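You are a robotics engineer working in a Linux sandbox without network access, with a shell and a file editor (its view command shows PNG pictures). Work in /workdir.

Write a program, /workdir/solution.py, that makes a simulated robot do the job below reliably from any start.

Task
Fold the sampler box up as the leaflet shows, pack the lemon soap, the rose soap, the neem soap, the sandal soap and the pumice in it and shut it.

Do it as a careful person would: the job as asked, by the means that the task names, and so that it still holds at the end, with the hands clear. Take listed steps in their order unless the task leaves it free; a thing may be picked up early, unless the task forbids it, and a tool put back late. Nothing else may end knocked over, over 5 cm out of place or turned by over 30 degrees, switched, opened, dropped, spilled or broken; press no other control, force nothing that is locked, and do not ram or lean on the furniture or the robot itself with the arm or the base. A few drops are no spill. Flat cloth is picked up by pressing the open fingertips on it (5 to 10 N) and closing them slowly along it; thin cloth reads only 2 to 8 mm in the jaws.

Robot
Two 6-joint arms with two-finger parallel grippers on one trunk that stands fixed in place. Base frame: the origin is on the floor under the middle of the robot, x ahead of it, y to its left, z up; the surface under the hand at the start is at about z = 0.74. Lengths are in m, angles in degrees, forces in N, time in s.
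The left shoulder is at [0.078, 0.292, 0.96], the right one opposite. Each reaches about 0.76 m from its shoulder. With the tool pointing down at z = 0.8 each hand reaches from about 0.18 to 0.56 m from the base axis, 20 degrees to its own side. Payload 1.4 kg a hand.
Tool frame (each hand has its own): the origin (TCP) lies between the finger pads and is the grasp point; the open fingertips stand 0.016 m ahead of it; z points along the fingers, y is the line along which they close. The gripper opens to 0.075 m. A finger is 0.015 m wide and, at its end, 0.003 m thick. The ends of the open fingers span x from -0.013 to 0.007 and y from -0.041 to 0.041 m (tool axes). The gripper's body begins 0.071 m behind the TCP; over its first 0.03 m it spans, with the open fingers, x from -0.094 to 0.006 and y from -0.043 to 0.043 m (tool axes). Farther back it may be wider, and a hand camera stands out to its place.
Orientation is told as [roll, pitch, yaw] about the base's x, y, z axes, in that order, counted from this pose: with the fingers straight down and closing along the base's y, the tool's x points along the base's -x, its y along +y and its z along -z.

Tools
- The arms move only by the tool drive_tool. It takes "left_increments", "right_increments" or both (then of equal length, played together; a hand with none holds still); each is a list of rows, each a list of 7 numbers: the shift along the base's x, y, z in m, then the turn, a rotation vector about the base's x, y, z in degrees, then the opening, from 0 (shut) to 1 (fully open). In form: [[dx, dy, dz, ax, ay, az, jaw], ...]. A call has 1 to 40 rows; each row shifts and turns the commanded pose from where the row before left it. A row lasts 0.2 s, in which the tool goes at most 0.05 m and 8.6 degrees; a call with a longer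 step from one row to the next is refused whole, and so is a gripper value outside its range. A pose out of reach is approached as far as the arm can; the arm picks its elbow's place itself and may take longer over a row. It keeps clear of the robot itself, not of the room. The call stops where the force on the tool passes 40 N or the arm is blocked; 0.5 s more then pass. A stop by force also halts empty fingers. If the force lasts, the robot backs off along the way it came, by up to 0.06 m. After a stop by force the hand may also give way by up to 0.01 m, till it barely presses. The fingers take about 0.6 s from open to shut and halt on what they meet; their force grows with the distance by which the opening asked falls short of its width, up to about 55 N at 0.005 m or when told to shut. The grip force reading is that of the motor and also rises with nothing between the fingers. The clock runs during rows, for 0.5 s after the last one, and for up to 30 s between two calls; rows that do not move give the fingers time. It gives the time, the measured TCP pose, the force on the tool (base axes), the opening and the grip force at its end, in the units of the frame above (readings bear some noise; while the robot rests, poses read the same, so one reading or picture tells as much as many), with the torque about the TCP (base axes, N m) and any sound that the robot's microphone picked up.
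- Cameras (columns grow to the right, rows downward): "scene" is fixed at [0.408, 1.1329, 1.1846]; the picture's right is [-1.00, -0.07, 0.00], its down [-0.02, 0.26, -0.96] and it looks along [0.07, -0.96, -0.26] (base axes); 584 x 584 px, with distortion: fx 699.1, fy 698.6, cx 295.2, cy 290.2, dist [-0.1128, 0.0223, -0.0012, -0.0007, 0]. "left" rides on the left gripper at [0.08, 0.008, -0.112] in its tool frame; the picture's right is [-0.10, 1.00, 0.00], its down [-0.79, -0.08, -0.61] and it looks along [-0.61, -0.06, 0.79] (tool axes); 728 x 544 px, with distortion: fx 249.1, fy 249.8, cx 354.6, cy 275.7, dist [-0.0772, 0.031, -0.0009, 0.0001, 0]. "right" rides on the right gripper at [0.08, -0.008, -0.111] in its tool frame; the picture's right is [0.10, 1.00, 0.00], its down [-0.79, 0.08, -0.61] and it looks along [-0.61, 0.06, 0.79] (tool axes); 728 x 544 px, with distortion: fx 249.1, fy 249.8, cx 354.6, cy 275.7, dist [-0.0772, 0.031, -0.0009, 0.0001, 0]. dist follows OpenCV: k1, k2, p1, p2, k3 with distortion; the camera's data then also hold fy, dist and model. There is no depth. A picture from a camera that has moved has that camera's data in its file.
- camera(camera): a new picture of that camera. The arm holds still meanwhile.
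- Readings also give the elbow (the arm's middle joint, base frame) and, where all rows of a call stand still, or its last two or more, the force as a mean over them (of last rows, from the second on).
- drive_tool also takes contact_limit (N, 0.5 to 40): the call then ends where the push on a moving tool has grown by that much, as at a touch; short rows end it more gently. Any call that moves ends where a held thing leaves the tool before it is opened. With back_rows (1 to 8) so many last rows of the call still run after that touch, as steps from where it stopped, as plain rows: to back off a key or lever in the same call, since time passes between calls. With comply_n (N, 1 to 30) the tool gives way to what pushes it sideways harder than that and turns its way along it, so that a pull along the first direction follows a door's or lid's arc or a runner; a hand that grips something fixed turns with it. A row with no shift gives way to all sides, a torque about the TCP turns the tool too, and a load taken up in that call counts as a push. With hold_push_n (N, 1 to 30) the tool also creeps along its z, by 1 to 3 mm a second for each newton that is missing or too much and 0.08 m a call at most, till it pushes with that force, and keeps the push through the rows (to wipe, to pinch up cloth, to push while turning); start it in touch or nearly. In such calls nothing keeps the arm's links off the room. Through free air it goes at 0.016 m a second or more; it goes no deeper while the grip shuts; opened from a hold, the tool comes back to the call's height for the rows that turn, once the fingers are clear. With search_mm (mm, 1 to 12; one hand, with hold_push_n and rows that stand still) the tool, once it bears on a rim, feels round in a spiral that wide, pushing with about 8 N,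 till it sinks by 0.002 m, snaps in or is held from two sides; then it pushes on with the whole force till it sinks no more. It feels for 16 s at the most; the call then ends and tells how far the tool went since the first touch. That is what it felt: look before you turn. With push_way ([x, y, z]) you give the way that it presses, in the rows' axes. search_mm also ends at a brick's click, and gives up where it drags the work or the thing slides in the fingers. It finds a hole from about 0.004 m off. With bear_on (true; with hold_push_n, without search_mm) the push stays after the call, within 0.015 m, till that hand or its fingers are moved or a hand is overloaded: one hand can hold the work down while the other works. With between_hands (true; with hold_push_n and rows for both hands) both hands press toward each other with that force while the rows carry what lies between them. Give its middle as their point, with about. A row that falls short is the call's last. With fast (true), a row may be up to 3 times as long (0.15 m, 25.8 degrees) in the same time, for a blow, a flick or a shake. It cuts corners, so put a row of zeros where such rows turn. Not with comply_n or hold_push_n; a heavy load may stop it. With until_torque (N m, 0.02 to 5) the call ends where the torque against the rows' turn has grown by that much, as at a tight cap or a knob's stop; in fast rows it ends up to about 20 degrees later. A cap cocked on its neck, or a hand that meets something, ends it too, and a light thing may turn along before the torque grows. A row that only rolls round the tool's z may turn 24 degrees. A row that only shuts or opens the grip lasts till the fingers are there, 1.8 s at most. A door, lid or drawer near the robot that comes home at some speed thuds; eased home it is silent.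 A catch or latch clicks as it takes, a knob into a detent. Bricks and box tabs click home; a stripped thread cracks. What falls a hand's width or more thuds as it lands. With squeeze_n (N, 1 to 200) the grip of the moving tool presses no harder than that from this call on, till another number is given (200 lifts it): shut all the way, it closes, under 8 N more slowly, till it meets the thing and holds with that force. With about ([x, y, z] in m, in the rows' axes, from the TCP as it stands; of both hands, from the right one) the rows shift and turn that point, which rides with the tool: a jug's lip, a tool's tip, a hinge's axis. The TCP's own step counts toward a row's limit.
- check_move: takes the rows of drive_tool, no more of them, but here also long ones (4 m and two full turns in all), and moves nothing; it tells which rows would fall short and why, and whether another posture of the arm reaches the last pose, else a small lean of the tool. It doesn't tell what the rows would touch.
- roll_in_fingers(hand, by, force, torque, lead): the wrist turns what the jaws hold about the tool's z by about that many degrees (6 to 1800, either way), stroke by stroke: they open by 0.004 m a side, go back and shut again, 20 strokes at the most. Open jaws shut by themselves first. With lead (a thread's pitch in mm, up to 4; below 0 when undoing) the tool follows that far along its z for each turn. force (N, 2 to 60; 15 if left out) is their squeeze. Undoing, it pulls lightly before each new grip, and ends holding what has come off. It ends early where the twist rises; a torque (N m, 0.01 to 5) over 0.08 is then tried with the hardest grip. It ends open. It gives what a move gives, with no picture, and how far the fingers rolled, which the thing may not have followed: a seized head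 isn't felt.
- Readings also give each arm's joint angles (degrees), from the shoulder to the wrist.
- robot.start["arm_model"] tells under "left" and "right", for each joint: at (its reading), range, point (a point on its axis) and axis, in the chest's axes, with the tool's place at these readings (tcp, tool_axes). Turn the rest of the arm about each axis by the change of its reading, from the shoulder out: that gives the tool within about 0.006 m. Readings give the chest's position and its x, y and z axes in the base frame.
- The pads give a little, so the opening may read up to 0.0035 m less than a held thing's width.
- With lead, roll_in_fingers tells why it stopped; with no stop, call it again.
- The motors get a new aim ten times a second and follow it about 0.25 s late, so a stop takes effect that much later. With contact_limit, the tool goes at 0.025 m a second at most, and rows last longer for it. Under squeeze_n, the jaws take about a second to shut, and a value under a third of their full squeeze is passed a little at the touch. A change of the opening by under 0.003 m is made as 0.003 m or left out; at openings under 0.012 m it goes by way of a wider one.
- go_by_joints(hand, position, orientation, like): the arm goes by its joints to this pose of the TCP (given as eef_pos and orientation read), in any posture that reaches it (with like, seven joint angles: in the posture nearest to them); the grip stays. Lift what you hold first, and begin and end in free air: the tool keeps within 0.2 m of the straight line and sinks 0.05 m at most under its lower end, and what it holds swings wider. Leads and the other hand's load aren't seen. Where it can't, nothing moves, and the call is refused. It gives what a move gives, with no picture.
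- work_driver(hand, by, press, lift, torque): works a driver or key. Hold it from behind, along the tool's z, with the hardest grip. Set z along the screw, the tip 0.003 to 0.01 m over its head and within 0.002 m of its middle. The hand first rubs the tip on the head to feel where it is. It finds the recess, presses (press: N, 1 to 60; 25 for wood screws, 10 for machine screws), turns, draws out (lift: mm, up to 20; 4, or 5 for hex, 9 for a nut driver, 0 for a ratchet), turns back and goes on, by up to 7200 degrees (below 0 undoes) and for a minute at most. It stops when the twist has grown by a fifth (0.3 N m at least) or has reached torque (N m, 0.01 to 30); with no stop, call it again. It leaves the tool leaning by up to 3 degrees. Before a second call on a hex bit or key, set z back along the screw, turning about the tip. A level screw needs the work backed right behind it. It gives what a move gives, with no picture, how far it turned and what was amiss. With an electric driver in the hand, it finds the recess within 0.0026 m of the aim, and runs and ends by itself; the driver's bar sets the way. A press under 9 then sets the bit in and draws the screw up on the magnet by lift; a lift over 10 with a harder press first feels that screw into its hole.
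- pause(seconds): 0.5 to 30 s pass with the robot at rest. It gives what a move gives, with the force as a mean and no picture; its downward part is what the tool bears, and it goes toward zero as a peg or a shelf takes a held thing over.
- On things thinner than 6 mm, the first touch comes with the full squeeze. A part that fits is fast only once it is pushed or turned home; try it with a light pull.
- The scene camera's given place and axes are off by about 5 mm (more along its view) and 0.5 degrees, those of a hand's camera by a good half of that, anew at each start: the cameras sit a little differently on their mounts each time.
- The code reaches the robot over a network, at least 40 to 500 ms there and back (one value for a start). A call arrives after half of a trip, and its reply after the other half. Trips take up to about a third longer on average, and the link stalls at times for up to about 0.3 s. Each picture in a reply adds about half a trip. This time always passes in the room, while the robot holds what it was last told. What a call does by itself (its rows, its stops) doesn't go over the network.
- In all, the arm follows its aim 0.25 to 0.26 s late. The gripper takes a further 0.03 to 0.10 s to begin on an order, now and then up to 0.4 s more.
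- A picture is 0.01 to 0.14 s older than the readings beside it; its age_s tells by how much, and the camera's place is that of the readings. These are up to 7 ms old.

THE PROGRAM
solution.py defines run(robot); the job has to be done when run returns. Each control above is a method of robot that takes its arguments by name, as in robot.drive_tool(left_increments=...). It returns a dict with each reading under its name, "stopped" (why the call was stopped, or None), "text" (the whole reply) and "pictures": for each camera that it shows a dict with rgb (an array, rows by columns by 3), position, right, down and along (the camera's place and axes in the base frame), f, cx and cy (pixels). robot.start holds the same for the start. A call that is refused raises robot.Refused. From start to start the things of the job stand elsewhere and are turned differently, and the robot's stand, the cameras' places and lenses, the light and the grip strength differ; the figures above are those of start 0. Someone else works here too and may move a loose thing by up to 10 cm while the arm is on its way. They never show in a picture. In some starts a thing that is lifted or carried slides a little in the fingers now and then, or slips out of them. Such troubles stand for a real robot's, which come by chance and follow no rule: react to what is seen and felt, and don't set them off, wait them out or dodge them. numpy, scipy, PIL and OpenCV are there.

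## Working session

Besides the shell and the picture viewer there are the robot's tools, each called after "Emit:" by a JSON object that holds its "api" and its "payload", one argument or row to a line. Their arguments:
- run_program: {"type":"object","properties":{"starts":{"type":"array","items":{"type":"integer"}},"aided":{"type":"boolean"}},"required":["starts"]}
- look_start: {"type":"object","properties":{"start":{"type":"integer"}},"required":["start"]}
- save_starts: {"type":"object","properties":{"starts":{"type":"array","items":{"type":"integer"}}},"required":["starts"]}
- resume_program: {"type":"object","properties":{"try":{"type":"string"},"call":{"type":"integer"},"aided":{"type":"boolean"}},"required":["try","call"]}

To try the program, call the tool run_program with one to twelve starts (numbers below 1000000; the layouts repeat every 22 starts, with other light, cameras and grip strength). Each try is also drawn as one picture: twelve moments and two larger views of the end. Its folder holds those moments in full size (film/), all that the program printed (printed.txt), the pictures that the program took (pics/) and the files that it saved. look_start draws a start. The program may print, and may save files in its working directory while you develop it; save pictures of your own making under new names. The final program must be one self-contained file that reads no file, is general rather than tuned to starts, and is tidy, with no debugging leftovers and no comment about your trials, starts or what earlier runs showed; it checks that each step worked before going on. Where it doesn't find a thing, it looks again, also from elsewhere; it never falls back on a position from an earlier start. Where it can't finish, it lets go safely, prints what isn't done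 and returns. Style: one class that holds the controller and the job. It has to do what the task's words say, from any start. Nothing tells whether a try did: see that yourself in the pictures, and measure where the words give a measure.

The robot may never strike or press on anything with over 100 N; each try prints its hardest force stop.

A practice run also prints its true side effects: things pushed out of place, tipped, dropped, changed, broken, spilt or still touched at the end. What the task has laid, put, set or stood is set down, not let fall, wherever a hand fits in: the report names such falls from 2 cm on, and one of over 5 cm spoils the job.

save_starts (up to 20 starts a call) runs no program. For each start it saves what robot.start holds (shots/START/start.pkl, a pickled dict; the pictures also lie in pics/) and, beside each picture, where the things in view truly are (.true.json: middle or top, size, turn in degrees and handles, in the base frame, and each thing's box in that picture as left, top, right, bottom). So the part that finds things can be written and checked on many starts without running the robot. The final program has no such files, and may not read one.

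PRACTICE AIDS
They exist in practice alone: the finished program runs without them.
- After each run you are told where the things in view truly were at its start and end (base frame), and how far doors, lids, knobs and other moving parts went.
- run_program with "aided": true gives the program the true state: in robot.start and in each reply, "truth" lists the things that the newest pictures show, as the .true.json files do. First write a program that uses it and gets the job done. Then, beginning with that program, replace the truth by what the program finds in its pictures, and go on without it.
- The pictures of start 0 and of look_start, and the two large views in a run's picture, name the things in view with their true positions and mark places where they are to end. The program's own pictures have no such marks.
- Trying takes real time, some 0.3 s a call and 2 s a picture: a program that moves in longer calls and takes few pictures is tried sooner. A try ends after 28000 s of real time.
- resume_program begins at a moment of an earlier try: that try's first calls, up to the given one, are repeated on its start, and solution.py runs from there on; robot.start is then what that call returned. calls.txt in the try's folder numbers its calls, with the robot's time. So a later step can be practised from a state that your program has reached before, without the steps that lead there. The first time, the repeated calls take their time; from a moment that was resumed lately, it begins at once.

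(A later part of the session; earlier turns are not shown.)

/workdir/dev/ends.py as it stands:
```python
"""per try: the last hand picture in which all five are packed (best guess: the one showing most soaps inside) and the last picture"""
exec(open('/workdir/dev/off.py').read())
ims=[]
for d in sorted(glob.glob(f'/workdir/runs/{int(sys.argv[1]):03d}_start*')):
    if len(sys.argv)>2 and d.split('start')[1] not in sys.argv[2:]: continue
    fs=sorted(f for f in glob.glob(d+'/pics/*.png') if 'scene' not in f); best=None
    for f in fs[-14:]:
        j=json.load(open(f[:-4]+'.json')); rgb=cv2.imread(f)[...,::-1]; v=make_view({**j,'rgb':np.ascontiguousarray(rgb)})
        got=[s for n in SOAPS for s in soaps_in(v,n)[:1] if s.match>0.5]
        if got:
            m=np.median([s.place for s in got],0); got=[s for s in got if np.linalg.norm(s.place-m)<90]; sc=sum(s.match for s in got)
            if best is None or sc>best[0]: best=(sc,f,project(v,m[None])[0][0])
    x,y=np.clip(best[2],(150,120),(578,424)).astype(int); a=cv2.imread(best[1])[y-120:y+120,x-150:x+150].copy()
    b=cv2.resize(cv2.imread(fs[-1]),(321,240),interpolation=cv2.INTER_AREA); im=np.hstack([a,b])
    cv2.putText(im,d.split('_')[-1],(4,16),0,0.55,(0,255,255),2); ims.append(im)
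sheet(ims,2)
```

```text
truly, parts that move: sampler box left front ear turns from 90 (shut) to 0 (open) degrees: -0 at the start, -60.5 to 151.9 on the way, 89.6 at the end; sampler box right front ear turns from 90 (shut) to 0 (open) degrees: -0 at the start, -57.8 to 152.7 on the way, 89.6 at the end; sampler box inner wall turns from 90 (shut) to 0 (open) degrees: -0 at the start, -0 to 111.1 on the way, 98 at the end; sampler box wall top turns from 90 (shut) to 0 (open) degrees: -0 at the start, -0 to 97.7 on the way, 81.1 at the end; sampler box front wall turns from 90 (shut) to 0 (open) degrees: -0 at the start, -0 to 90.4 on the way, 89.5 at the end; sampler box left side turns from 90 (shut) to 0 (open) degrees: -0 at the start, -0 to 155.2 on the way, 91.2 at the end; sampler box right side turns from 90 (shut) to 0 (open) degrees: -0 at the start, -0 to 154.4 on the way, 90 at the end; sampler box left back ear turns from 90 (shut) to 0 (open) degrees: 0 at the start, -58.1 to 155.9 on the way, 89.5 at the end

start 120: the program ran to its end; ended at 807 s after 410 calls; force stops 0; side effects: none; picture: runs/110_start120/film.png
truly, at the start (base frame, m): sampler box middle [0.379, 0.016, 0.741], turned -103.0 degrees; lemon soap middle [0.287, 0.25, 0.749], turned 61.0 degrees; sampler box inside top [0.381, 0.015, 0.743], turned -103.0 degrees; rose soap middle [0.273, -0.173, 0.749], turned -158.0 degrees; neem soap middle [0.361, 0.209, 0.749], turned -17.0 degrees; sandal soap middle [0.453, -0.177, 0.749], turned 165.0 degrees; pumice middle [0.465, 0.211, 0.749], turned -132.0 degrees; sampler box right side middle [0.356, -0.088, 0.741], turned to -0.0 degrees (shut 90.0, open 0.0); sampler box right front ear middle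 [0.268, -0.068, 0.741], turned to -0.0 degrees (shut 90.0, open 0.0); sampler box left front ear middle [0.314, 0.139, 0.741], turned to -0.0 degrees (shut 90.0, open 0.0); sampler box left side middle [0.402, 0.119, 0.741], turned to -0.0 degrees (shut 90.0, open 0.0); sampler box right back ear middle [0.442, -0.107, 0.741], turned to 0.0 degrees (shut 90.0, open 0.0); sampler box front wall middle [0.292, 0.035, 0.741], turned to -0.0 degrees (shut 90.0, open 0.0); sampler box wall top middle [0.265, 0.041, 0.741], turned to -0.0 degrees (shut 90.0, open 0.0); sampler box inner wall middle [0.238, 0.047, 0.741], turned to -0.0 degrees (shut 90.0, open 0.0); sampler box back wall middle [0.466, -0.004, 0.741], turned to -0.0 degrees (shut 90.0, open 0.0)
truly, at the end (base frame, m): sampler box middle [0.355, 0.011, 0.741], turned -90.0 degrees; rose soap middle [0.33, 0.043, 0.752], turned 89.0 degrees; neem soap middle [0.387, -0.032, 0.752], turned 0.0 degrees; sandal soap middle [0.381, 0.013, 0.752], turned -179.0 degrees; pumice middle [0.332, -0.02, 0.752], turned -90.0 degrees; red tray middle [0.352, -0.43, 0.754], turned -90.0 degrees; sampler box left side middle [0.355, 0.093, 0.766], turned to 89.8 degrees (shut 90.0, open 0.0); sampler box right side middle [0.355, -0.07, 0.766], turned to 90.1 degrees (shut 90.0, open 0.0); sampler box left lid wing middle [0.36, 0.085, 0.772], turned to 100.0 degrees (shut 90.0, open 0.0); sampler box right lid wing middle [0.36, -0.063, 0.772], turned to 99.8 degrees (shut 90.0, open 0.0); bristle head middle [0.515, -0.375, 0.758], turned -90.0 degrees; sampler box left back ear middle [0.417, 0.065, 0.766], turned to 89.4 degrees (shut 90.0, open 0.0); sampler box wall top middle [0.294, 0.011, 0.791], turned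 to 81.1 degrees (shut 90.0, open 0.0); sampler box lid flap middle [0.302, 0.011, 0.77], turned to 87.0 degrees (shut 90.0, open 0.0); sampler box inner wall middle [0.298, 0.011, 0.767], turned to 98.0 degrees (shut 90.0, open 0.0); sampler box front wall middle [0.291, 0.011, 0.766], turned to 89.5 degrees (shut 90.0, open 0.0)
truly, parts that move: sampler box right side turns from 90 (shut) to 0 (open) degrees: -0 at the start, -0 to 152.5 on the way, 90.1 at the end; sampler box right front ear turns from 90 (shut) to 0 (open) degrees: -0 at the start, -51.1 to 149.8 on the way, 89.6 at the end; sampler box left front ear turns from 90 (shut) to 0 (open) degrees: -0 at the start, -60.8 to 152.5 on the way, 89.6 at the end; sampler box left side turns from 90 (shut) to 0 (open) degrees: -0 at the start, -0 to 155.3 on the way, 89.8 at the end; sampler box right back ear turns from 90 (shut) to 0 (open) degrees: 0 at the start, -51.1 to 153.3 on the way, 89.4 at the end; sampler box front wall turns from 90 (shut) to 0 (open) degrees: -0 at the start, -0 to 90 on the way, 89.5 at the end; sampler box wall top turns from 90 (shut) to 0 (open) degrees: -0 at the start, -0 to 97.5 on the way, 81.1 at the end; sampler box inner wall turns from 90 (shut) to 0 (open) degrees: -0 at the start, -0 to 110.2 on the way, 98 at the end

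start 122: the program ran to its end; ended at 877 s after 418 calls; force stops 0; side effects: none; picture: runs/110_start122/film.png
truly, at the start (base frame, m): sampler box middle [0.403, -0.017, 0.741], turned -102.0 degrees; lemon soap middle [0.341, 0.193, 0.749], turned 100.0 degrees; sampler box inside top [0.405, -0.018, 0.743], turned -102.0 degrees; rose soap middle [0.663, -0.262, 0.749], turned 171.0 degrees; neem soap middle [0.545, 0.215, 0.749], turned 34.0 degrees; sandal soap middle [0.394, -0.246, 0.749], turned 97.0 degrees; pumice middle [0.464, 0.2, 0.749], turned -48.0 degrees; sampler box right front ear middle [0.293, -0.103, 0.741], turned to -0.0 degrees (shut 90.0, open 0.0); sampler box right side middle [0.382, -0.121, 0.741], turned to -0.0 degrees (shut 90.0, open 0.0); sampler box front wall middle [0.316, 0.001, 0.741], turned to -0.0 degrees (shut 90.0, open 0.0); sampler box wall top middle [0.289, 0.006, 0.741], turned to -0.0 degrees (shut 90.0, open 0.0); sampler box inner wall middle [0.262, 0.012, 0.741], turned to -0.0 degrees (shut 90.0, open 0.0); sampler box right back ear middle [0.469, -0.139, 0.741], turned to 0.0 degrees (shut 90.0, open 0.0); sampler box back wall middle [0.491, -0.036, 0.741], turned to -0.0 degrees (shut 90.0, open 0.0); sampler box left front ear middle [0.336, 0.105, 0.741], turned to -0.0 degrees (shut 90.0, open 0.0); sampler box left side middle [0.425, 0.087, 0.741], turned to -0.0 degrees (shut 90.0, open 0.0)
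truly, at the end (base frame, m): sampler box middle [0.355, -0.039, 0.741], turned -89.0 degrees; red tray middle [0.402, -0.48, 0.754], turned -90.0 degrees; sampler box left side middle [0.354, 0.043, 0.766], turned to 90.0 degrees (shut 90.0, open 0.0); sampler box left lid wing middle [0.358, 0.035, 0.774], turned to 100.1 degrees (shut 90.0, open 0.0); sampler box right side middle [0.356, -0.12, 0.766], turned to 90.2 degrees (shut 90.0, open 0.0); sampler box right lid wing middle [0.36, -0.112, 0.773], turned to 100.3 degrees (shut 90.0, open 0.0); sampler box left back ear middle [0.416, 0.016, 0.766], turned to 89.4 degrees (shut 90.0, open 0.0); sampler box wall top middle [0.293, -0.039, 0.791], turned to 85.9 degrees (shut 90.0, open 0.0); sampler box lid flap middle [0.302, -0.039, 0.772], turned to 87.8 degrees (shut 90.0, open 0.0); sampler box inner wall middle [0.297, -0.039, 0.767], turned to 93.2 degrees (shut 90.0, open 0.0); sampler box front wall middle [0.29, -0.039, 0.766], turned to 89.4 degrees (shut 90.0, open 0.0); sampler box lid middle [0.362, -0.039, 0.791], turned to 91.8 degrees (shut 90.0, open 0.0); bristle head middle [0.565, -0.425, 0.758], turned -90.0 degrees; sampler box back wall middle [0.421, -0.038, 0.766], turned to 87.4 degrees (shut 90.0, open 0.0); drip dish middle [0.575, -0.53, 0.756], turned -90.0 degrees; drain grid middle [0.635, -0.345, 0.748], turned -90.0 degrees
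truly, parts that move: sampler box right front ear turns from 90 (shut) to 0 (open) degrees: -0 at the start, -63.8 to 150.7 on the way, 89.6 at the end; sampler box right side turns from 90 (shut) to 0 (open) degrees: -0 at the start, -0 to 156.2 on the way, 90.2 at the end; sampler box front wall turns from 90 (shut) to 0 (open) degrees: -0 at the start, -0.1 to 90.5 on the way, 89.4 at the end; sampler box wall top turns from 90 (shut) to 0 (open) degrees: -0 at the start, -0.4 to 98.3 on the way, 85.9 at the end; sampler box inner wall turns from 90 (shut) to 0 (open) degrees: -0 at the start, -0.2 to 110.9 on the way, 93.2 at the end; sampler box right back ear turns from 90 (shut) to 0 (open) degrees: 0 at the start, -60.2 to 155.8 on the way, 89.4 at the end; sampler box back wall turns from 90 (shut) to 0 (open) degrees: -0 at the start, -0.7 to 90.5 on the way, 87.4 at the end; sampler box left front ear turns from 90 (shut) to 0 (open) degrees: -0 at the start, -62.1 to 151 on the way, 89.6 at the end

start 123: the program ran to its end; ended at 786 s after 406 calls; force stops 0; side effects: none; picture: runs/110_start123/film.png
truly, at the start (base frame, m): sampler box middle [0.439, 0.144, 0.741], turned -85.0 degrees; lemon soap middle [0.32, 0.323, 0.749], turned 29.0 degrees; sampler box inside top [0.441, 0.145, 0.743], turned -85.0 degrees; rose soap middle [0.293, -0.192, 0.749], turned 52.0 degrees; neem soap middle [0.453, 0.348, 0.749], turned -125.0 degrees; sandal soap middle [0.485, -0.145, 0.749], turned 99.0 degrees; pumice middle [0.592, 0.326, 0.749], turned -49.0 degrees; sampler box right front ear middle [0.358, 0.031, 0.741], turned to -0.0 degrees (shut 90.0, open 0.0); sampler box left front ear middle [0.34, 0.243,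 0.741], turned to -0.0 degrees (shut 90.0, open 0.0); sampler box wall top middle [0.322, 0.135, 0.741], turned to -0.0 degrees (shut 90.0, open 0.0); sampler box inner wall middle [0.295, 0.132, 0.741], turned to 0.0 degrees (shut 90.0, open 0.0); sampler box front wall middle [0.35, 0.137, 0.741], turned to -0.0 degrees (shut 90.0, open 0.0); sampler box left side middle [0.43, 0.25, 0.741], turned to -0.0 degrees (shut 90.0, open 0.0); sampler box right side middle [0.448, 0.039, 0.741], turned to -0.0 degrees (shut 90.0, open 0.0); sampler box left back ear middle [0.519, 0.257, 0.741], turned to 0.0 degrees (shut 90.0, open 0.0); sampler box back wall middle [0.528, 0.152, 0.741], turned to -0.0 degrees (shut 90.0, open 0.0)
truly, at the end (base frame, m): sampler box middle [0.365, 0.06, 0.741], turned -91.0 degrees; rose soap middle [0.388, 0.016, 0.752], turned -1.0 degrees; neem soap middle [0.392, 0.058, 0.752], turned 179.0 degrees; pumice middle [0.342, 0.03, 0.752], turned -91.0 degrees; red tray middle [0.352, -0.38, 0.754], turned -90.0 degrees; sampler box right side middle [0.364, -0.021, 0.766], turned to 91.0 degrees (shut 90.0, open 0.0); sampler box left side middle [0.367, 0.141, 0.766], turned to 89.6 degrees (shut 90.0, open 0.0); sampler box left lid wing middle [0.371, 0.134, 0.771], turned to 99.3 degrees (shut 90.0, open 0.0); sampler box left front ear middle [0.305, 0.113, 0.766], turned to 89.6 degrees (shut 90.0, open 0.0); bristle head middle [0.515, -0.325, 0.758], turned -90.0 degrees; sampler box wall top middle [0.304, 0.061, 0.791], turned to 81.9 degrees (shut 90.0, open 0.0); sampler box front wall middle [0.301, 0.061, 0.766], turned to 89.5 degrees (shut 90.0, open 0.0); sampler box inner wall middle [0.308, 0.061, 0.767], turned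 to 97.2 degrees (shut 90.0, open 0.0); sampler box lid flap middle [0.312, 0.061, 0.768], turned to 86.1 degrees (shut 90.0, open 0.0); sampler box left back ear middle [0.428, 0.113, 0.766], turned to 89.4 degrees (shut 90.0, open 0.0); sampler box lid middle [0.372, 0.06, 0.789], turned to 93.6 degrees (shut 90.0, open 0.0)
truly, parts that move: sampler box right front ear turns from 90 (shut) to 0 (open) degrees: -0 at the start, -54.1 to 151.7 on the way, 89.6 at the end; sampler box left front ear turns from 90 (shut) to 0 (open) degrees: -0 at the start, -60.5 to 150.3 on the way, 89.6 at the end; sampler box wall top turns from 90 (shut) to 0 (open) degrees: -0 at the start, -0 to 97.4 on the way, 81.9 at the end; sampler box inner wall turns from 90 (shut) to 0 (open) degrees: 0 at the start, 0 to 109.9 on the way, 97.2 at the end; sampler box front wall turns from 90 (shut) to 0 (open) degrees: -0 at the start, -0 to 90 on the way, 89.5 at the end; sampler box left side turns from 90 (shut) to 0 (open) degrees: -0 at the start, -0 to 155.3 on the way, 89.6 at the end; sampler box right side turns from 90 (shut) to 0 (open) degrees: -0 at the start, -0 to 153.4 on the way, 91 at the end; sampler box left back ear turns from 90 (shut) to 0 (open) degrees: 0 at the start, -59.4 to 152.9 on the way, 89.4 at the end

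start 124: the program ran to its end; ended at 1071 s after 494 calls; force stops 0; side effects: none; picture: runs/110_start124/film.png
truly, at the start (base frame, m): sampler box middle [0.453, -0.155, 0.741], turned -100.0 degrees; lemon soap middle [0.709, 0.011, 0.749], turned 147.0 degrees; sampler box inside top [0.454, -0.155, 0.743], turned -100.0 degrees; rose soap middle [0.427, -0.352, 0.749], turned 37.0 degrees; neem soap middle [0.569, 0.017, 0.749], turned -59.0 degrees; sandal soap middle [0.524, -0.386, 0.749], turned 147.0 degrees; pumice middle [0.384, 0.109, 0.749], turned 50.0 degrees; sampler box right front ear middle [0.345, -0.244, 0.741], turned to -0.0 degrees (shut 90.0, open 0.0); sampler box inner wall middle [0.31, -0.13, 0.741], turned to -0.0 degrees (shut 90.0, open 0.0); sampler box wall top middle [0.337, -0.135, 0.741], turned to -0.0 degrees (shut 90.0, open 0.0); sampler box right side middle [0.435, -0.259, 0.741], turned to -0.0 degrees (shut 90.0, open 0.0); sampler box front wall middle [0.365, -0.139, 0.741], turned to -0.0 degrees (shut 90.0, open 0.0); sampler box right back ear middle [0.522, -0.274, 0.741], turned to 0.0 degrees (shut 90.0, open 0.0); sampler box left front ear middle [0.382, -0.035, 0.741], turned to -0.0 degrees (shut 90.0, open 0.0); sampler box back wall middle [0.541, -0.17, 0.741], turned to -0.0 degrees (shut 90.0, open 0.0); sampler box left side middle [0.471, -0.05, 0.741], turned to -0.0 degrees (shut 90.0, open 0.0)
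truly, at the end (base frame, m): sampler box right side middle [0.362, -0.176, 0.766], turned to 91.4 degrees (shut 90.0, open 0.0); sampler box right lid wing middle [0.366, -0.169, 0.772], turned to 100.4 degrees (shut 90.0, open 0.0); sampler box left side middle [0.355, -0.014, 0.766], turned to 90.4 degrees (shut 90.0, open 0.0); sampler box left lid wing middle [0.36, -0.022, 0.772], turned to 100.2 degrees (shut 90.0, open 0.0); red tray middle [0.402, -0.58, 0.754], turned -90.0 degrees; sampler box wall top middle [0.297, -0.098, 0.791], turned to 86.2 degrees (shut 90.0, open 0.0); sampler box front wall middle [0.294, -0.098, 0.766], turned to 89.4 degrees (shut 90.0, open 0.0); sampler box lid flap middle [0.305, -0.098, 0.768], turned to 86.2 degrees (shut 90.0, open 0.0); sampler box inner wall middle [0.301, -0.098, 0.767], turned to 93.0 degrees (shut 90.0, open 0.0); sampler box lid middle [0.365, -0.095, 0.789], turned to 93.5 degrees (shut 90.0, open 0.0); sampler box back wall middle [0.424, -0.093, 0.766], turned to 87.5 degrees (shut 90.0, open 0.0); bristle head middle [0.565, -0.525, 0.758], turned -90.0 degrees; drain grid middle [0.635, -0.445, 0.748], turned -90.0 degrees; drip dish middle [0.575, -0.63, 0.756], turned -90.0 degrees; soap chamber middle [0.655, -0.54, 0.759], turned -90.0 degrees
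truly, parts that move: sampler box right front ear turns from 90 (shut) to 0 (open) degrees: -0 at the start, -61.9 to 156.2 on the way, 89.6 at the end; sampler box inner wall turns from 90 (shut) to 0 (open) degrees: -0 at the start, -0 to 111 on the way, 93 at the end; sampler box wall top turns from 90 (shut) to 0 (open) degrees: -0 at the start, -0 to 97.9 on the way, 86.2 at the end; sampler box right side turns from 90 (shut) to 0 (open) degrees: -0 at the start, -0 to 155.6 on the way, 91.4 at the end; sampler box front wall turns from 90 (shut) to 0 (open) degrees: -0 at the start, -0 to 90.5 on the way, 89.4 at the end; sampler box right back ear turns from 90 (shut) to 0 (open) degrees: 0 at the start, -59.7 to 155.4 on the way, 89.5 at the end; sampler box left front ear turns from 90 (shut) to 0 (open) degrees: -0 at the start, -52.8 to 153.3 on the way, 89.6 at the end; sampler box back wall turns from 90 (shut) to 0 (open) degrees: -0 at the start, -0.7 to 90.6 on the way, 87.5 at the end
Trouble while trying to pack the soaps and the pumice: stopped in row 1 (left hand): the held thing left the tool; the commanded pose is now the measured one

start 127: the program ran to its end; ended at 831 s after 440 calls; force stops 0; side effects: none; picture: runs/110_start127/film.png
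truly, at the start (base frame, m): sampler box middle [0.432, 0.034, 0.741], turned -107.0 degrees; lemon soap middle [0.433, 0.296, 0.749], turned 16.0 degrees; sampler box inside top [0.434, 0.033, 0.743], turned -107.0 degrees; rose soap middle [0.403, -0.143, 0.749], turned 98.0 degrees; neem soap middle [0.347, 0.272, 0.749], turned 120.0 degrees; sandal soap middle [0.543, -0.215, 0.749], turned -87.0 degrees; pumice middle [0.63, 0.265, 0.749], turned -3.0 degrees; red tray middle [0.402, -0.43, 0.754], turned -90.0 degrees; drip dish middle [0.575, -0.48, 0.756], turned -90.0 degrees; bristle head middle [0.565, -0.375, 0.758], turned -90.0 degrees; soap chamber middle [0.655, -0.39, 0.759], turned -90.0 degrees; push cap middle [0.665, -0.475, 0.75], turned -90.0 degrees; drain grid middle [0.635, -0.295, 0.748], turned -90.0 degrees; sampler box left front ear middle [0.378, 0.162, 0.741], turned to -0.0 degrees (shut 90.0, open 0.0)
truly, at the end (base frame, m): sampler box middle [0.357, 0.053, 0.741], turned -87.0 degrees; rose soap middle [0.383, 0.012, 0.752], turned -177.0 degrees; sandal soap middle [0.384, 0.057, 0.752], turned 3.0 degrees; pumice middle [0.335, 0.021, 0.752], turned -87.0 degrees; sampler box left side middle [0.353, 0.135, 0.766], turned to 90.0 degrees (shut 90.0, open 0.0); sampler box left lid wing middle [0.357, 0.127, 0.774], turned to 99.8 degrees (shut 90.0, open 0.0); sampler box right side middle [0.362, -0.028, 0.766], turned to 90.0 degrees (shut 90.0, open 0.0); sampler box right lid wing middle [0.365, -0.02, 0.774], turned to 99.9 degrees (shut 90.0, open 0.0); red tray middle [0.402, -0.43, 0.754], turned -90.0 degrees; sampler box left back ear middle [0.416, 0.111, 0.766], turned to 89.4 degrees (shut 90.0, open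 0.0); sampler box wall top middle [0.296, 0.05, 0.791], turned to 80.6 degrees (shut 90.0, open 0.0); sampler box lid flap middle [0.304, 0.05, 0.772], turned to 87.9 degrees (shut 90.0, open 0.0); sampler box lid middle [0.364, 0.054, 0.791], turned to 91.6 degrees (shut 90.0, open 0.0); sampler box inner wall middle [0.3, 0.05, 0.767], turned to 98.5 degrees (shut 90.0, open 0.0); sampler box front wall middle [0.292, 0.049, 0.766], turned to 89.5 degrees (shut 90.0, open 0.0); sampler box back wall middle [0.423, 0.057, 0.766], turned to 87.4 degrees (shut 90.0, open 0.0)
truly, parts that move: sampler box left front ear turns from 90 (shut) to 0 (open) degrees: -0 at the start, -55.2 to 152.2 on the way, 89.6 at the end; sampler box inner wall turns from 90 (shut) to 0 (open) degrees: 0 at the start, 0 to 109.2 on the way, 98.5 at the end; sampler box wall top turns from 90 (shut) to 0 (open) degrees: -0 at the start, -0 to 98.4 on the way, 80.6 at the end; sampler box left side turns from 90 (shut) to 0 (open) degrees: -0 at the start, -0 to 153.6 on the way, 90 at the end; sampler box front wall turns from 90 (shut) to 0 (open) degrees: -0 at the start, -0 to 90.5 on the way, 89.5 at the end; sampler box right side turns from 90 (shut) to 0 (open) degrees: -0 at the start, -0 to 155.4 on the way, 90 at the end; sampler box right front ear turns from 90 (shut) to 0 (open) degrees: -0 at the start, -61.1 to 150.6 on the way, 89.6 at the end; sampler box right back ear turns from 90 (shut) to 0 (open) degrees: 0 at the start, -58.8 to 155.9 on the way, 89.4 at the end

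start 128: the program ran to its end; ended at 954 s after 419 calls; force stops 0; side effects: none; picture: runs/110_start128/film.png
truly, at the start (base frame, m): sampler box middle [0.294, -0.065, 0.741], turned -106.0 degrees; lemon soap middle [0.54, 0.086, 0.749], turned -39.0 degrees; sampler box inside top [0.296, -0.065, 0.743], turned -106.0 degrees; rose soap middle [0.567, -0.248, 0.749], turned 110.0 degrees; neem soap middle [0.333, 0.188, 0.749], turned -40.0 degrees; sandal soap middle [0.249, -0.272, 0.749], turned -139.0 degrees; pumice middle [0.524, 0.184, 0.749], turned 78.0 degrees; sampler box left side middle [0.323, 0.037, 0.741], turned to -0.0 degrees (shut 90.0, open 0.0); sampler box left front ear middle [0.236, 0.062, 0.741], turned to -0.0 degrees (shut 90.0, open 0.0); sampler box right side middle [0.266, -0.167, 0.741], turned to -0.0 degrees (shut 90.0, open 0.0); sampler box left back ear middle [0.408, 0.013, 0.741], turned to 0.0 degrees (shut 90.0, open 0.0); sampler box right back ear middle [0.351, -0.191, 0.741], turned to 0.0 degrees (shut 90.0, open 0.0); sampler box back wall middle [0.38, -0.089, 0.741], turned to -0.0 degrees (shut 90.0, open 0.0); sampler box right front ear middle [0.179, -0.143, 0.741], turned to -0.0 degrees (shut 90.0, open 0.0); sampler box front wall middle [0.208, -0.041, 0.741], turned to -0.0 degrees (shut 90.0, open 0.0); sampler box wall top middle [0.182, -0.033, 0.741], turned to -0.0 degrees (shut 90.0, open 0.0)
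truly, at the end (base frame, m): sampler box middle [0.344, -0.079, 0.741], turned -94.0 degrees; red tray middle [0.302, -0.53, 0.754], turned -90.0 degrees; bristle head middle [0.465, -0.475, 0.758], turned -90.0 degrees; sampler box left side middle [0.35, 0.002, 0.766], turned to 90.4 degrees (shut 90.0, open 0.0); sampler box left lid wing middle [0.354, -0.006, 0.771], turned to 100.4 degrees (shut 90.0, open 0.0); sampler box right side middle [0.337, -0.161, 0.766], turned to 89.5 degrees (shut 90.0, open 0.0); drain grid middle [0.535, -0.395, 0.748], turned -90.0 degrees; sampler box left back ear middle [0.409, -0.03, 0.766], turned to 89.5 degrees (shut 90.0, open 0.0); sampler box wall top middle [0.282, -0.074, 0.791], turned to 81.3 degrees (shut 90.0, open 0.0); sampler box front wall middle [0.279, -0.074, 0.766], turned to 89.5 degrees (shut 90.0, open 0.0); sampler box inner wall middle [0.286, -0.075, 0.767], turned to 97.8 degrees (shut 90.0, open 0.0); sampler box lid flap middle [0.291, -0.075, 0.767], turned to 85.9 degrees (shut 90.0, open 0.0); drip dish middle [0.475, -0.58, 0.756], turned -90.0 degrees; sampler box lid middle [0.351, -0.08, 0.789], turned to 93.9 degrees (shut 90.0, open 0.0); soap chamber middle [0.555, -0.49, 0.759], turned -90.0 degrees; sampler box back wall middle [0.409, -0.084, 0.766], turned to 87.6 degrees (shut 90.0, open 0.0)
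truly, parts that move: sampler box left side turns from 90 (shut) to 0 (open) degrees: -0 at the start, -0 to 155.5 on the way, 90.4 at the end; sampler box left front ear turns from 90 (shut) to 0 (open) degrees: -0 at the start, -61.5 to 151.4 on the way, 89.6 at the end; sampler box right side turns from 90 (shut) to 0 (open) degrees: -0 at the start, -0 to 155.8 on the way, 89.5 at the end; sampler box left back ear turns from 90 (shut) to 0 (open) degrees: 0 at the start, -59.2 to 152 on the way, 89.5 at the end; sampler box right back ear turns from 90 (shut) to 0 (open) degrees: 0 at the start, -59.9 to 153.2 on the way, 89.4 at the end; sampler box back wall turns from 90 (shut) to 0 (open) degrees: -0 at the start, -1 to 90.5 on the way, 87.6 at the end; sampler box right front ear turns from 90 (shut) to 0 (open) degrees: -0 at the start, -62.5 to 150.2 on the way, 89.6 at the end; sampler box front wall turns from 90 (shut) to 0 (open) degrees: -0 at the start, -0 to 90.2 on the way, 89.5 at the end

start 129: the program ran to its end; ended at 958 s after 461 calls; force stops 0; side effects: none; picture: runs/110_start129/film.png
truly, at the start (base frame, m): sampler box middle [0.396, 0.035, 0.741], turned -104.0 degrees; lemon soap middle [0.503, 0.334, 0.749], turned 13.0 degrees; sampler box inside top [0.398, 0.034, 0.743], turned -104.0 degrees; rose soap middle [0.383, -0.178, 0.749], turned -13.0 degrees; neem soap middle [0.607, 0.293, 0.749], turned -144.0 degrees; sandal soap middle [0.485, -0.22, 0.749], turned -87.0 degrees; pumice middle [0.376, 0.251, 0.749], turned -40.0 degrees; red tray middle [0.352, -0.38, 0.754], turned -90.0 degrees; sampler box left front ear middle [0.335, 0.16, 0.741], turned to -0.0 degrees (shut 90.0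, open 0.0); sampler box left side middle [0.423, 0.138, 0.741], turned to -0.0 degrees (shut 90.0, open 0.0); sampler box inner wall middle [0.256, 0.071, 0.741], turned to -0.0 degrees (shut 90.0, open 0.0); sampler box wall top middle [0.283, 0.064, 0.741], turned to -0.0 degrees (shut 90.0, open 0.0); sampler box front wall middle [0.31, 0.057, 0.741], turned to -0.0 degrees (shut 90.0, open 0.0); drip dish middle [0.525, -0.43, 0.756], turned -90.0 degrees; sampler box left back ear middle [0.508, 0.115, 0.741], turned to 0.0 degrees (shut 90.0, open 0.0); bristle head middle [0.515, -0.325, 0.758], turned -90.0 degrees
truly, at the end (base frame, m): sampler box middle [0.367, 0.032, 0.741], turned -92.0 degrees; rose soap middle [0.394, -0.011, 0.752], turned -2.0 degrees; neem soap middle [0.345, 0.004, 0.752], turned -93.0 degrees; sandal soap middle [0.395, 0.033, 0.752], turned -2.0 degrees; red tray middle [0.352, -0.38, 0.754], turned -90.0 degrees; sampler box right side middle [0.364, -0.05, 0.766], turned to 90.0 degrees (shut 90.0, open 0.0); sampler box right lid wing middle [0.368, -0.042, 0.773], turned to 100.1 degrees (shut 90.0, open 0.0); sampler box left side middle [0.369, 0.113, 0.766], turned to 89.8 degrees (shut 90.0, open 0.0); sampler box left lid wing middle [0.373, 0.105, 0.773], turned to 99.9 degrees (shut 90.0, open 0.0); bristle head middle [0.515, -0.325, 0.758], turned -90.0 degrees; sampler box wall top middle [0.305, 0.034, 0.791], turned to 80.6 degrees (shut 90.0, open 0.0); sampler box lid flap middle [0.313, 0.033, 0.771], turned to 87.3 degrees (shut 90.0, open 0.0); sampler box inner wall middle [0.309, 0.034, 0.767], turned to 98.5 degrees (shut 90.0, open 0.0); sampler box front wall middle [0.302, 0.034, 0.766], turned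 to 89.5 degrees (shut 90.0, open 0.0); sampler box lid middle [0.374, 0.032, 0.791], turned to 92.4 degrees (shut 90.0, open 0.0); sampler box left back ear middle [0.43, 0.084, 0.766], turned to 89.4 degrees (shut 90.0, open 0.0)
truly, parts that move: sampler box left front ear turns from 90 (shut) to 0 (open) degrees: -0 at the start, -63.1 to 151.5 on the way, 89.6 at the end; sampler box left side turns from 90 (shut) to 0 (open) degrees: -0 at the start, -0 to 156 on the way, 89.8 at the end; sampler box inner wall turns from 90 (shut) to 0 (open) degrees: -0 at the start, -1.4 to 110 on the way, 98.5 at the end; sampler box wall top turns from 90 (shut) to 0 (open) degrees: -0 at the start, -1.8 to 98.1 on the way, 80.6 at the end; sampler box front wall turns from 90 (shut) to 0 (open) degrees: -0 at the start, -0 to 90.5 on the way, 89.5 at the end; sampler box left back ear turns from 90 (shut) to 0 (open) degrees: 0 at the start, -59.7 to 153.1 on the way, 89.4 at the end; sampler box right side turns from 90 (shut) to 0 (open) degrees: -0 at the start, -0 to 155.6 on the way, 90 at the end; sampler box right front ear turns from 90 (shut) to 0 (open) degrees: -0 at the start, -61.7 to 151.4 on the way, 89.6 at the end
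Trouble while trying to pack the soaps and the pumice: stopped in row 6 (left hand): the held thing left the tool; the commanded pose is now the measured one
Trouble while trying to pack the soaps and the pumice: stopped in row 4 (left hand): the held thing left the tool; the commanded pose is now the measured one
Trouble while trying to pack the soaps and the pumice: stopped in row 1 (left hand): the held thing left the tool; the commanded pose is now the measured one

start 130: the program ran to its end; ended at 773 s after 398 calls; force stops 0; side effects: none; picture: runs/110_start130/film.png
truly, at the start (base frame, m): sampler box middle [0.349, -0.086, 0.741], turned -91.0 degrees; lemon soap middle [0.315, 0.197, 0.749], turned 10.0 degrees; sampler box inside top [0.35, -0.086, 0.743], turned -91.0 degrees; rose soap middle [0.394, -0.285, 0.749], turned 177.0 degrees; neem soap middle [0.589, 0.128, 0.749], turned 51.0 degrees; sandal soap middle [0.283, -0.295, 0.749], turned -59.0 degrees; pumice middle [0.36, 0.101, 0.749], turned -167.0 degrees; sampler box right side middle [0.347, -0.192, 0.741], turned to -0.0 degrees (shut 90.0, open 0.0); sampler box right front ear middle [0.257, -0.19, 0.741], turned to -0.0 degrees (shut 90.0, open 0.0); sampler box right back ear middle [0.436, -0.193, 0.741], turned to 0.0 degrees (shut 90.0, open 0.0); sampler box front wall middle [0.259, -0.084, 0.741], turned to -0.0 degrees (shut 90.0, open 0.0); sampler box wall top middle [0.232, -0.084, 0.741], turned to -0.0 degrees (shut 90.0, open 0.0); sampler box back wall middle [0.438, -0.087, 0.741], turned to -0.0 degrees (shut 90.0, open 0.0); sampler box inner wall middle [0.204, -0.083, 0.741], turned to 0.0 degrees (shut 90.0, open 0.0); sampler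 box left front ear middle [0.26, 0.022, 0.741], turned to -0.0 degrees (shut 90.0, open 0.0); sampler box right lid wing middle [0.523, -0.183, 0.741], turned to 0.0 degrees (shut 90.0, open 0.0)
truly, at the end (base frame, m): sampler box middle [0.344, -0.087, 0.741], turned -84.0 degrees; red tray middle [0.302, -0.53, 0.754], turned -90.0 degrees; bristle head middle [0.465, -0.475, 0.758], turned -90.0 degrees; sampler box left side middle [0.335, -0.005, 0.766], turned to 89.2 degrees (shut 90.0, open 0.0); sampler box left lid wing middle [0.34, -0.013, 0.772], turned to 99.3 degrees (shut 90.0, open 0.0); sampler box right side middle [0.353, -0.168, 0.766], turned to 90.6 degrees (shut 90.0, open 0.0); sampler box right lid wing middle [0.357, -0.16, 0.772], turned to 99.7 degrees (shut 90.0, open 0.0); sampler box left back ear middle [0.399, -0.026, 0.766], turned to 89.4 degrees (shut 90.0, open 0.0); drain grid middle [0.535, -0.395, 0.748], turned -90.0 degrees; sampler box wall top middle [0.283, -0.094, 0.791], turned to 88.9 degrees (shut 90.0, open 0.0); drip dish middle [0.475, -0.58, 0.756], turned -90.0 degrees; sampler box front wall middle [0.28, -0.094, 0.766], turned to 89.4 degrees (shut 90.0, open 0.0); sampler box lid flap middle [0.291, -0.093, 0.77], turned to 86.8 degrees (shut 90.0, open 0.0); sampler box inner wall middle [0.287, -0.093, 0.766], turned to 90.4 degrees (shut 90.0, open 0.0); sampler box lid middle [0.351, -0.086, 0.79], turned to 92.7 degrees (shut 90.0, open 0.0); soap chamber middle [0.555, -0.49, 0.759], turned -90.0 degrees
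truly, parts that move: sampler box right side turns from 90 (shut) to 0 (open) degrees: -0 at the start, -0 to 156.5 on the way, 90.6 at the end; sampler box right front ear turns from 90 (shut) to 0 (open) degrees: -0 at the start, -64.6 to 159.4 on the way, 89.6 at the end; sampler box right back ear turns from 90 (shut) to 0 (open) degrees: 0 at the start, -60 to 156.1 on the way, 89.5 at the end; sampler box front wall turns from 90 (shut) to 0 (open) degrees: -0 at the start, -0 to 90.5 on the way, 89.4 at the end; sampler box wall top turns from 90 (shut) to 0 (open) degrees: -0 at the start, -0 to 96.4 on the way, 88.9 at the end; sampler box back wall turns from 90 (shut) to 0 (open) degrees: -0 at the start, -1.8 to 90.5 on the way, 87.5 at the end; sampler box inner wall turns from 90 (shut) to 0 (open) degrees: 0 at the start, 0 to 105.5 on the way, 90.4 at the end; sampler box left front ear turns from 90 (shut) to 0 (open) degrees: -0 at the start, -58.9 to 150.7 on the way, 89.6 at the end

start 153: the program ran to its end; ended at 866 s after 455 calls; force stops 0; side effects: none; picture: runs/110_start153/film.png
truly, at the start (base frame, m): sampler box middle [0.466, -0.124, 0.741], turned -121.0 degrees; lemon soap middle [0.419, 0.082, 0.749], turned 40.0 degrees; sampler box inside top [0.467, -0.125, 0.743], turned -121.0 degrees; rose soap middle [0.522, -0.41, 0.749], turned 44.0 degrees; neem soap middle [0.542, 0.071, 0.749], turned 70.0 degrees; sandal soap middle [0.424, -0.34, 0.749], turned -32.0 degrees; pumice middle [0.62, 0.054, 0.749], turned 37.0 degrees; red tray middle [0.452, -0.58, 0.754], turned -90.0 degrees; bristle head middle [0.615, -0.525, 0.758], turned -90.0 degrees; drip dish middle [0.625, -0.63, 0.756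], turned -90.0 degrees; sampler box right back ear middle [0.487, -0.261, 0.741], turned to 0.0 degrees (shut 90.0, open 0.0)
truly, at the end (base frame, m): sampler box middle [0.383, -0.03, 0.741], turned -86.0 degrees; sampler box left side middle [0.377, 0.052, 0.766], turned to 89.9 degrees (shut 90.0, open 0.0); sampler box left lid wing middle [0.382, 0.044, 0.773], turned to 99.7 degrees (shut 90.0, open 0.0); sampler box right side middle [0.388, -0.111, 0.766], turned to 91.4 degrees (shut 90.0, open 0.0); sampler box right lid wing middle [0.392, -0.103, 0.773], turned to 100.2 degrees (shut 90.0, open 0.0); sampler box left back ear middle [0.44, 0.028, 0.766], turned to 89.4 degrees (shut 90.0, open 0.0); sampler box wall top middle [0.321, -0.034, 0.791], turned to 85.1 degrees (shut 90.0, open 0.0); sampler box front wall middle [0.318, -0.034, 0.766], turned to 89.4 degrees (shut 90.0, open 0.0); sampler box lid flap middle [0.33, -0.034, 0.772], turned to 87.7 degrees (shut 90.0, open 0.0); sampler box inner wall middle [0.325, -0.034, 0.767], turned to 94.0 degrees (shut 90.0, open 0.0); sampler box lid middle [0.39, -0.029, 0.791], turned to 91.9 degrees (shut 90.0, open 0.0); red tray middle [0.452, -0.58, 0.754], turned -90.0 degrees; sampler box back wall middle [0.448, -0.025, 0.766], turned to 87.4 degrees (shut 90.0, open 0.0); bristle head middle [0.615, -0.525, 0.758], turned -90.0 degrees; drain grid middle [0.685, -0.445, 0.748], turned -90.0 degrees
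truly, parts that move: sampler box right back ear turns from 90 (shut) to 0 (open) degrees: 0 at the start, -59.7 to 154 on the way, 89.5 at the end; sampler box right side turns from 90 (shut) to 0 (open) degrees: -0 at the start, -0 to 156 on the way, 91.4 at the end; sampler box right front ear turns from 90 (shut) to 0 (open) degrees: -0 at the start, -63.1 to 150.3 on the way, 89.6 at the end; sampler box right lid wing turns from 90 (shut) to 0 (open) degrees: 0 at the start, -2.5 to 172 on the way, 100.2 at the end; sampler box front wall turns from 90 (shut) to 0 (open) degrees: -0 at the start, -0.1 to 90.1 on the way, 89.4 at the end; sampler box wall top turns from 90 (shut) to 0 (open) degrees: -0 at the start, -0 to 97.8 on the way, 85.1 at the end; sampler box back wall turns from 90 (shut) to 0 (open) degrees: -0 at the start, -0.7 to 90.5 on the way, 87.4 at the end; sampler box inner wall turns from 90 (shut) to 0 (open) degrees: -0 at the start, -0 to 110.9 on the way, 94 at the end
```

```bash
cd /workdir
python3 dev/ends.py 110 && python3 -c "
import cv2; a=cv2.imread('/workdir/v/a.png'); cv2.imwrite('/workdir/v/a.png',cv2.resize(a,None,fx=0.8,fy=0.8,interpolation=cv2.INTER_AREA))"; ls runs/110_start117/pics/*.png | tail -32 | xargs -n1 basename | tr '\n' ' '
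```

```text
307_right.png 311_right.png 316_left.png 324_left.png 333_left.png 344_left.png 347_right.png 350_left.png 356_left.png 362_left.png 365_right.png 371_right.png 376_right.png 379_left.png 386_left.png 391_left.png 393_left.png 399_left.png 404_left.png 408_right.png 417_right.png 419_right.png 425_right.png 430_right.png 435_left.png 440_right.png 448_left.png 466_left.png 470_right.png 477_right.png 480_right.png 486_right.png 
```

View /workdir/v/a.png

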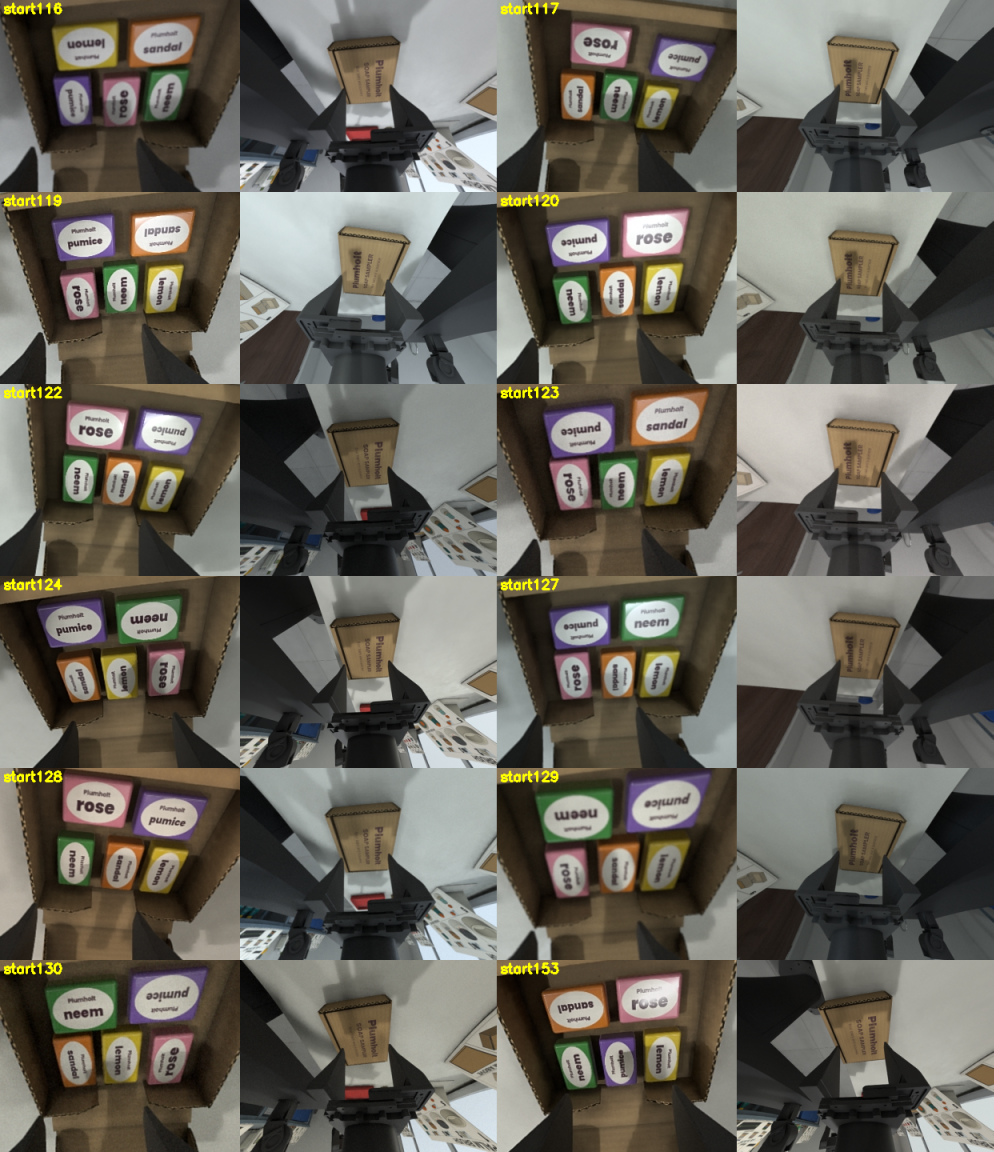

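```bash
cd /workdir && python3 - <<'EOF'
import cv2, numpy as np
d='/workdir/runs/110_start117/pics/'
ims=[]
for n in '404_left 430_right 435_left 440_right 448_left 466_left 470_right 477_right'.split():
    a=cv2.resize(cv2.imread(d+n+'.png'),(420,314),interpolation=cv2.INTER_AREA); a=np.clip(a*1.3,0,255).astype(np.uint8); cv2.putText(a,n,(4,16),0,0.55,(0,255,255),2); ims.append(a)
ims.append(ims[0]*0)
cv2.imwrite('/workdir/v/a.png',np.vstack([np.hstack(ims[i:i+3]) for i in (0,3,6)]))
EOF
tail -48 runs/110_start117/calls.txt | awk '{printf "%s:%s:%s ", $1,$2,substr($4,1,1)}'; echo; tail -42 runs/110_start120/calls.txt | awk '{printf "%s:%s:%s ", $1,$2,substr($4,1,1)}'
```

```text
388:742.8:d 389:744.7:d 390:744.8:c 391:748.9:d 392:749.7:d 393:751.9:d 394:753.2:d 395:754.7:d 396:755.5:d 397:757.1:d 398:757.1:c 399:759.0:d 400:760.1:d 401:762.3:d 402:763.5:d 403:765.5:d 404:766.4:d 405:769.2:d 406:771.9:d 407:773.6:d 408:778.1:p 409:779.9:d 410:782.3:d 411:783.4:d 412:784.6:d 413:787.4:d 414:789.6:d 415:789.6:c 416:793.9:d 417:794.8:d 418:799.6:d 419:799.7:c 420:803.8:d 421:807.3:p 422:808.9:d 423:810.0:d 424:813.7:d 425:813.7:c 426:815.7:d 427:819.3:d 428:819.3:c 429:823.4:d 430:827.0:p 431:828.5:d 432:829.7:d 433:833.3:d 434:833.3:c 435:836.9:d 
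369:732.6:d 370:732.7:c 371:733.9:d 372:735.2:d 373:736.4:d 374:738.5:d 375:738.6:c 376:743.5:d 377:744.8:d 378:747.5:d 379:747.6:c 380:749.2:d 381:753.3:d 382:754.7:d 383:756.6:d 384:756.8:c 385:761.1:d 386:761.9:d 387:764.4:d 388:765.8:d 389:767.3:d 390:768.1:d 391:769.8:d 392:770.0:c 393:772.1:d 394:773.4:d 395:775.6:d 396:776.9:d 397:778.8:d 398:779.6:d 399:782.3:d 400:785.1:d 401:786.4:d 402:791.0:p 403:792.9:d 404:795.1:d 405:796.4:d 406:797.6:d 407:800.5:d 408:802.6:d 409:802.7:c 410:807.1:d 
```

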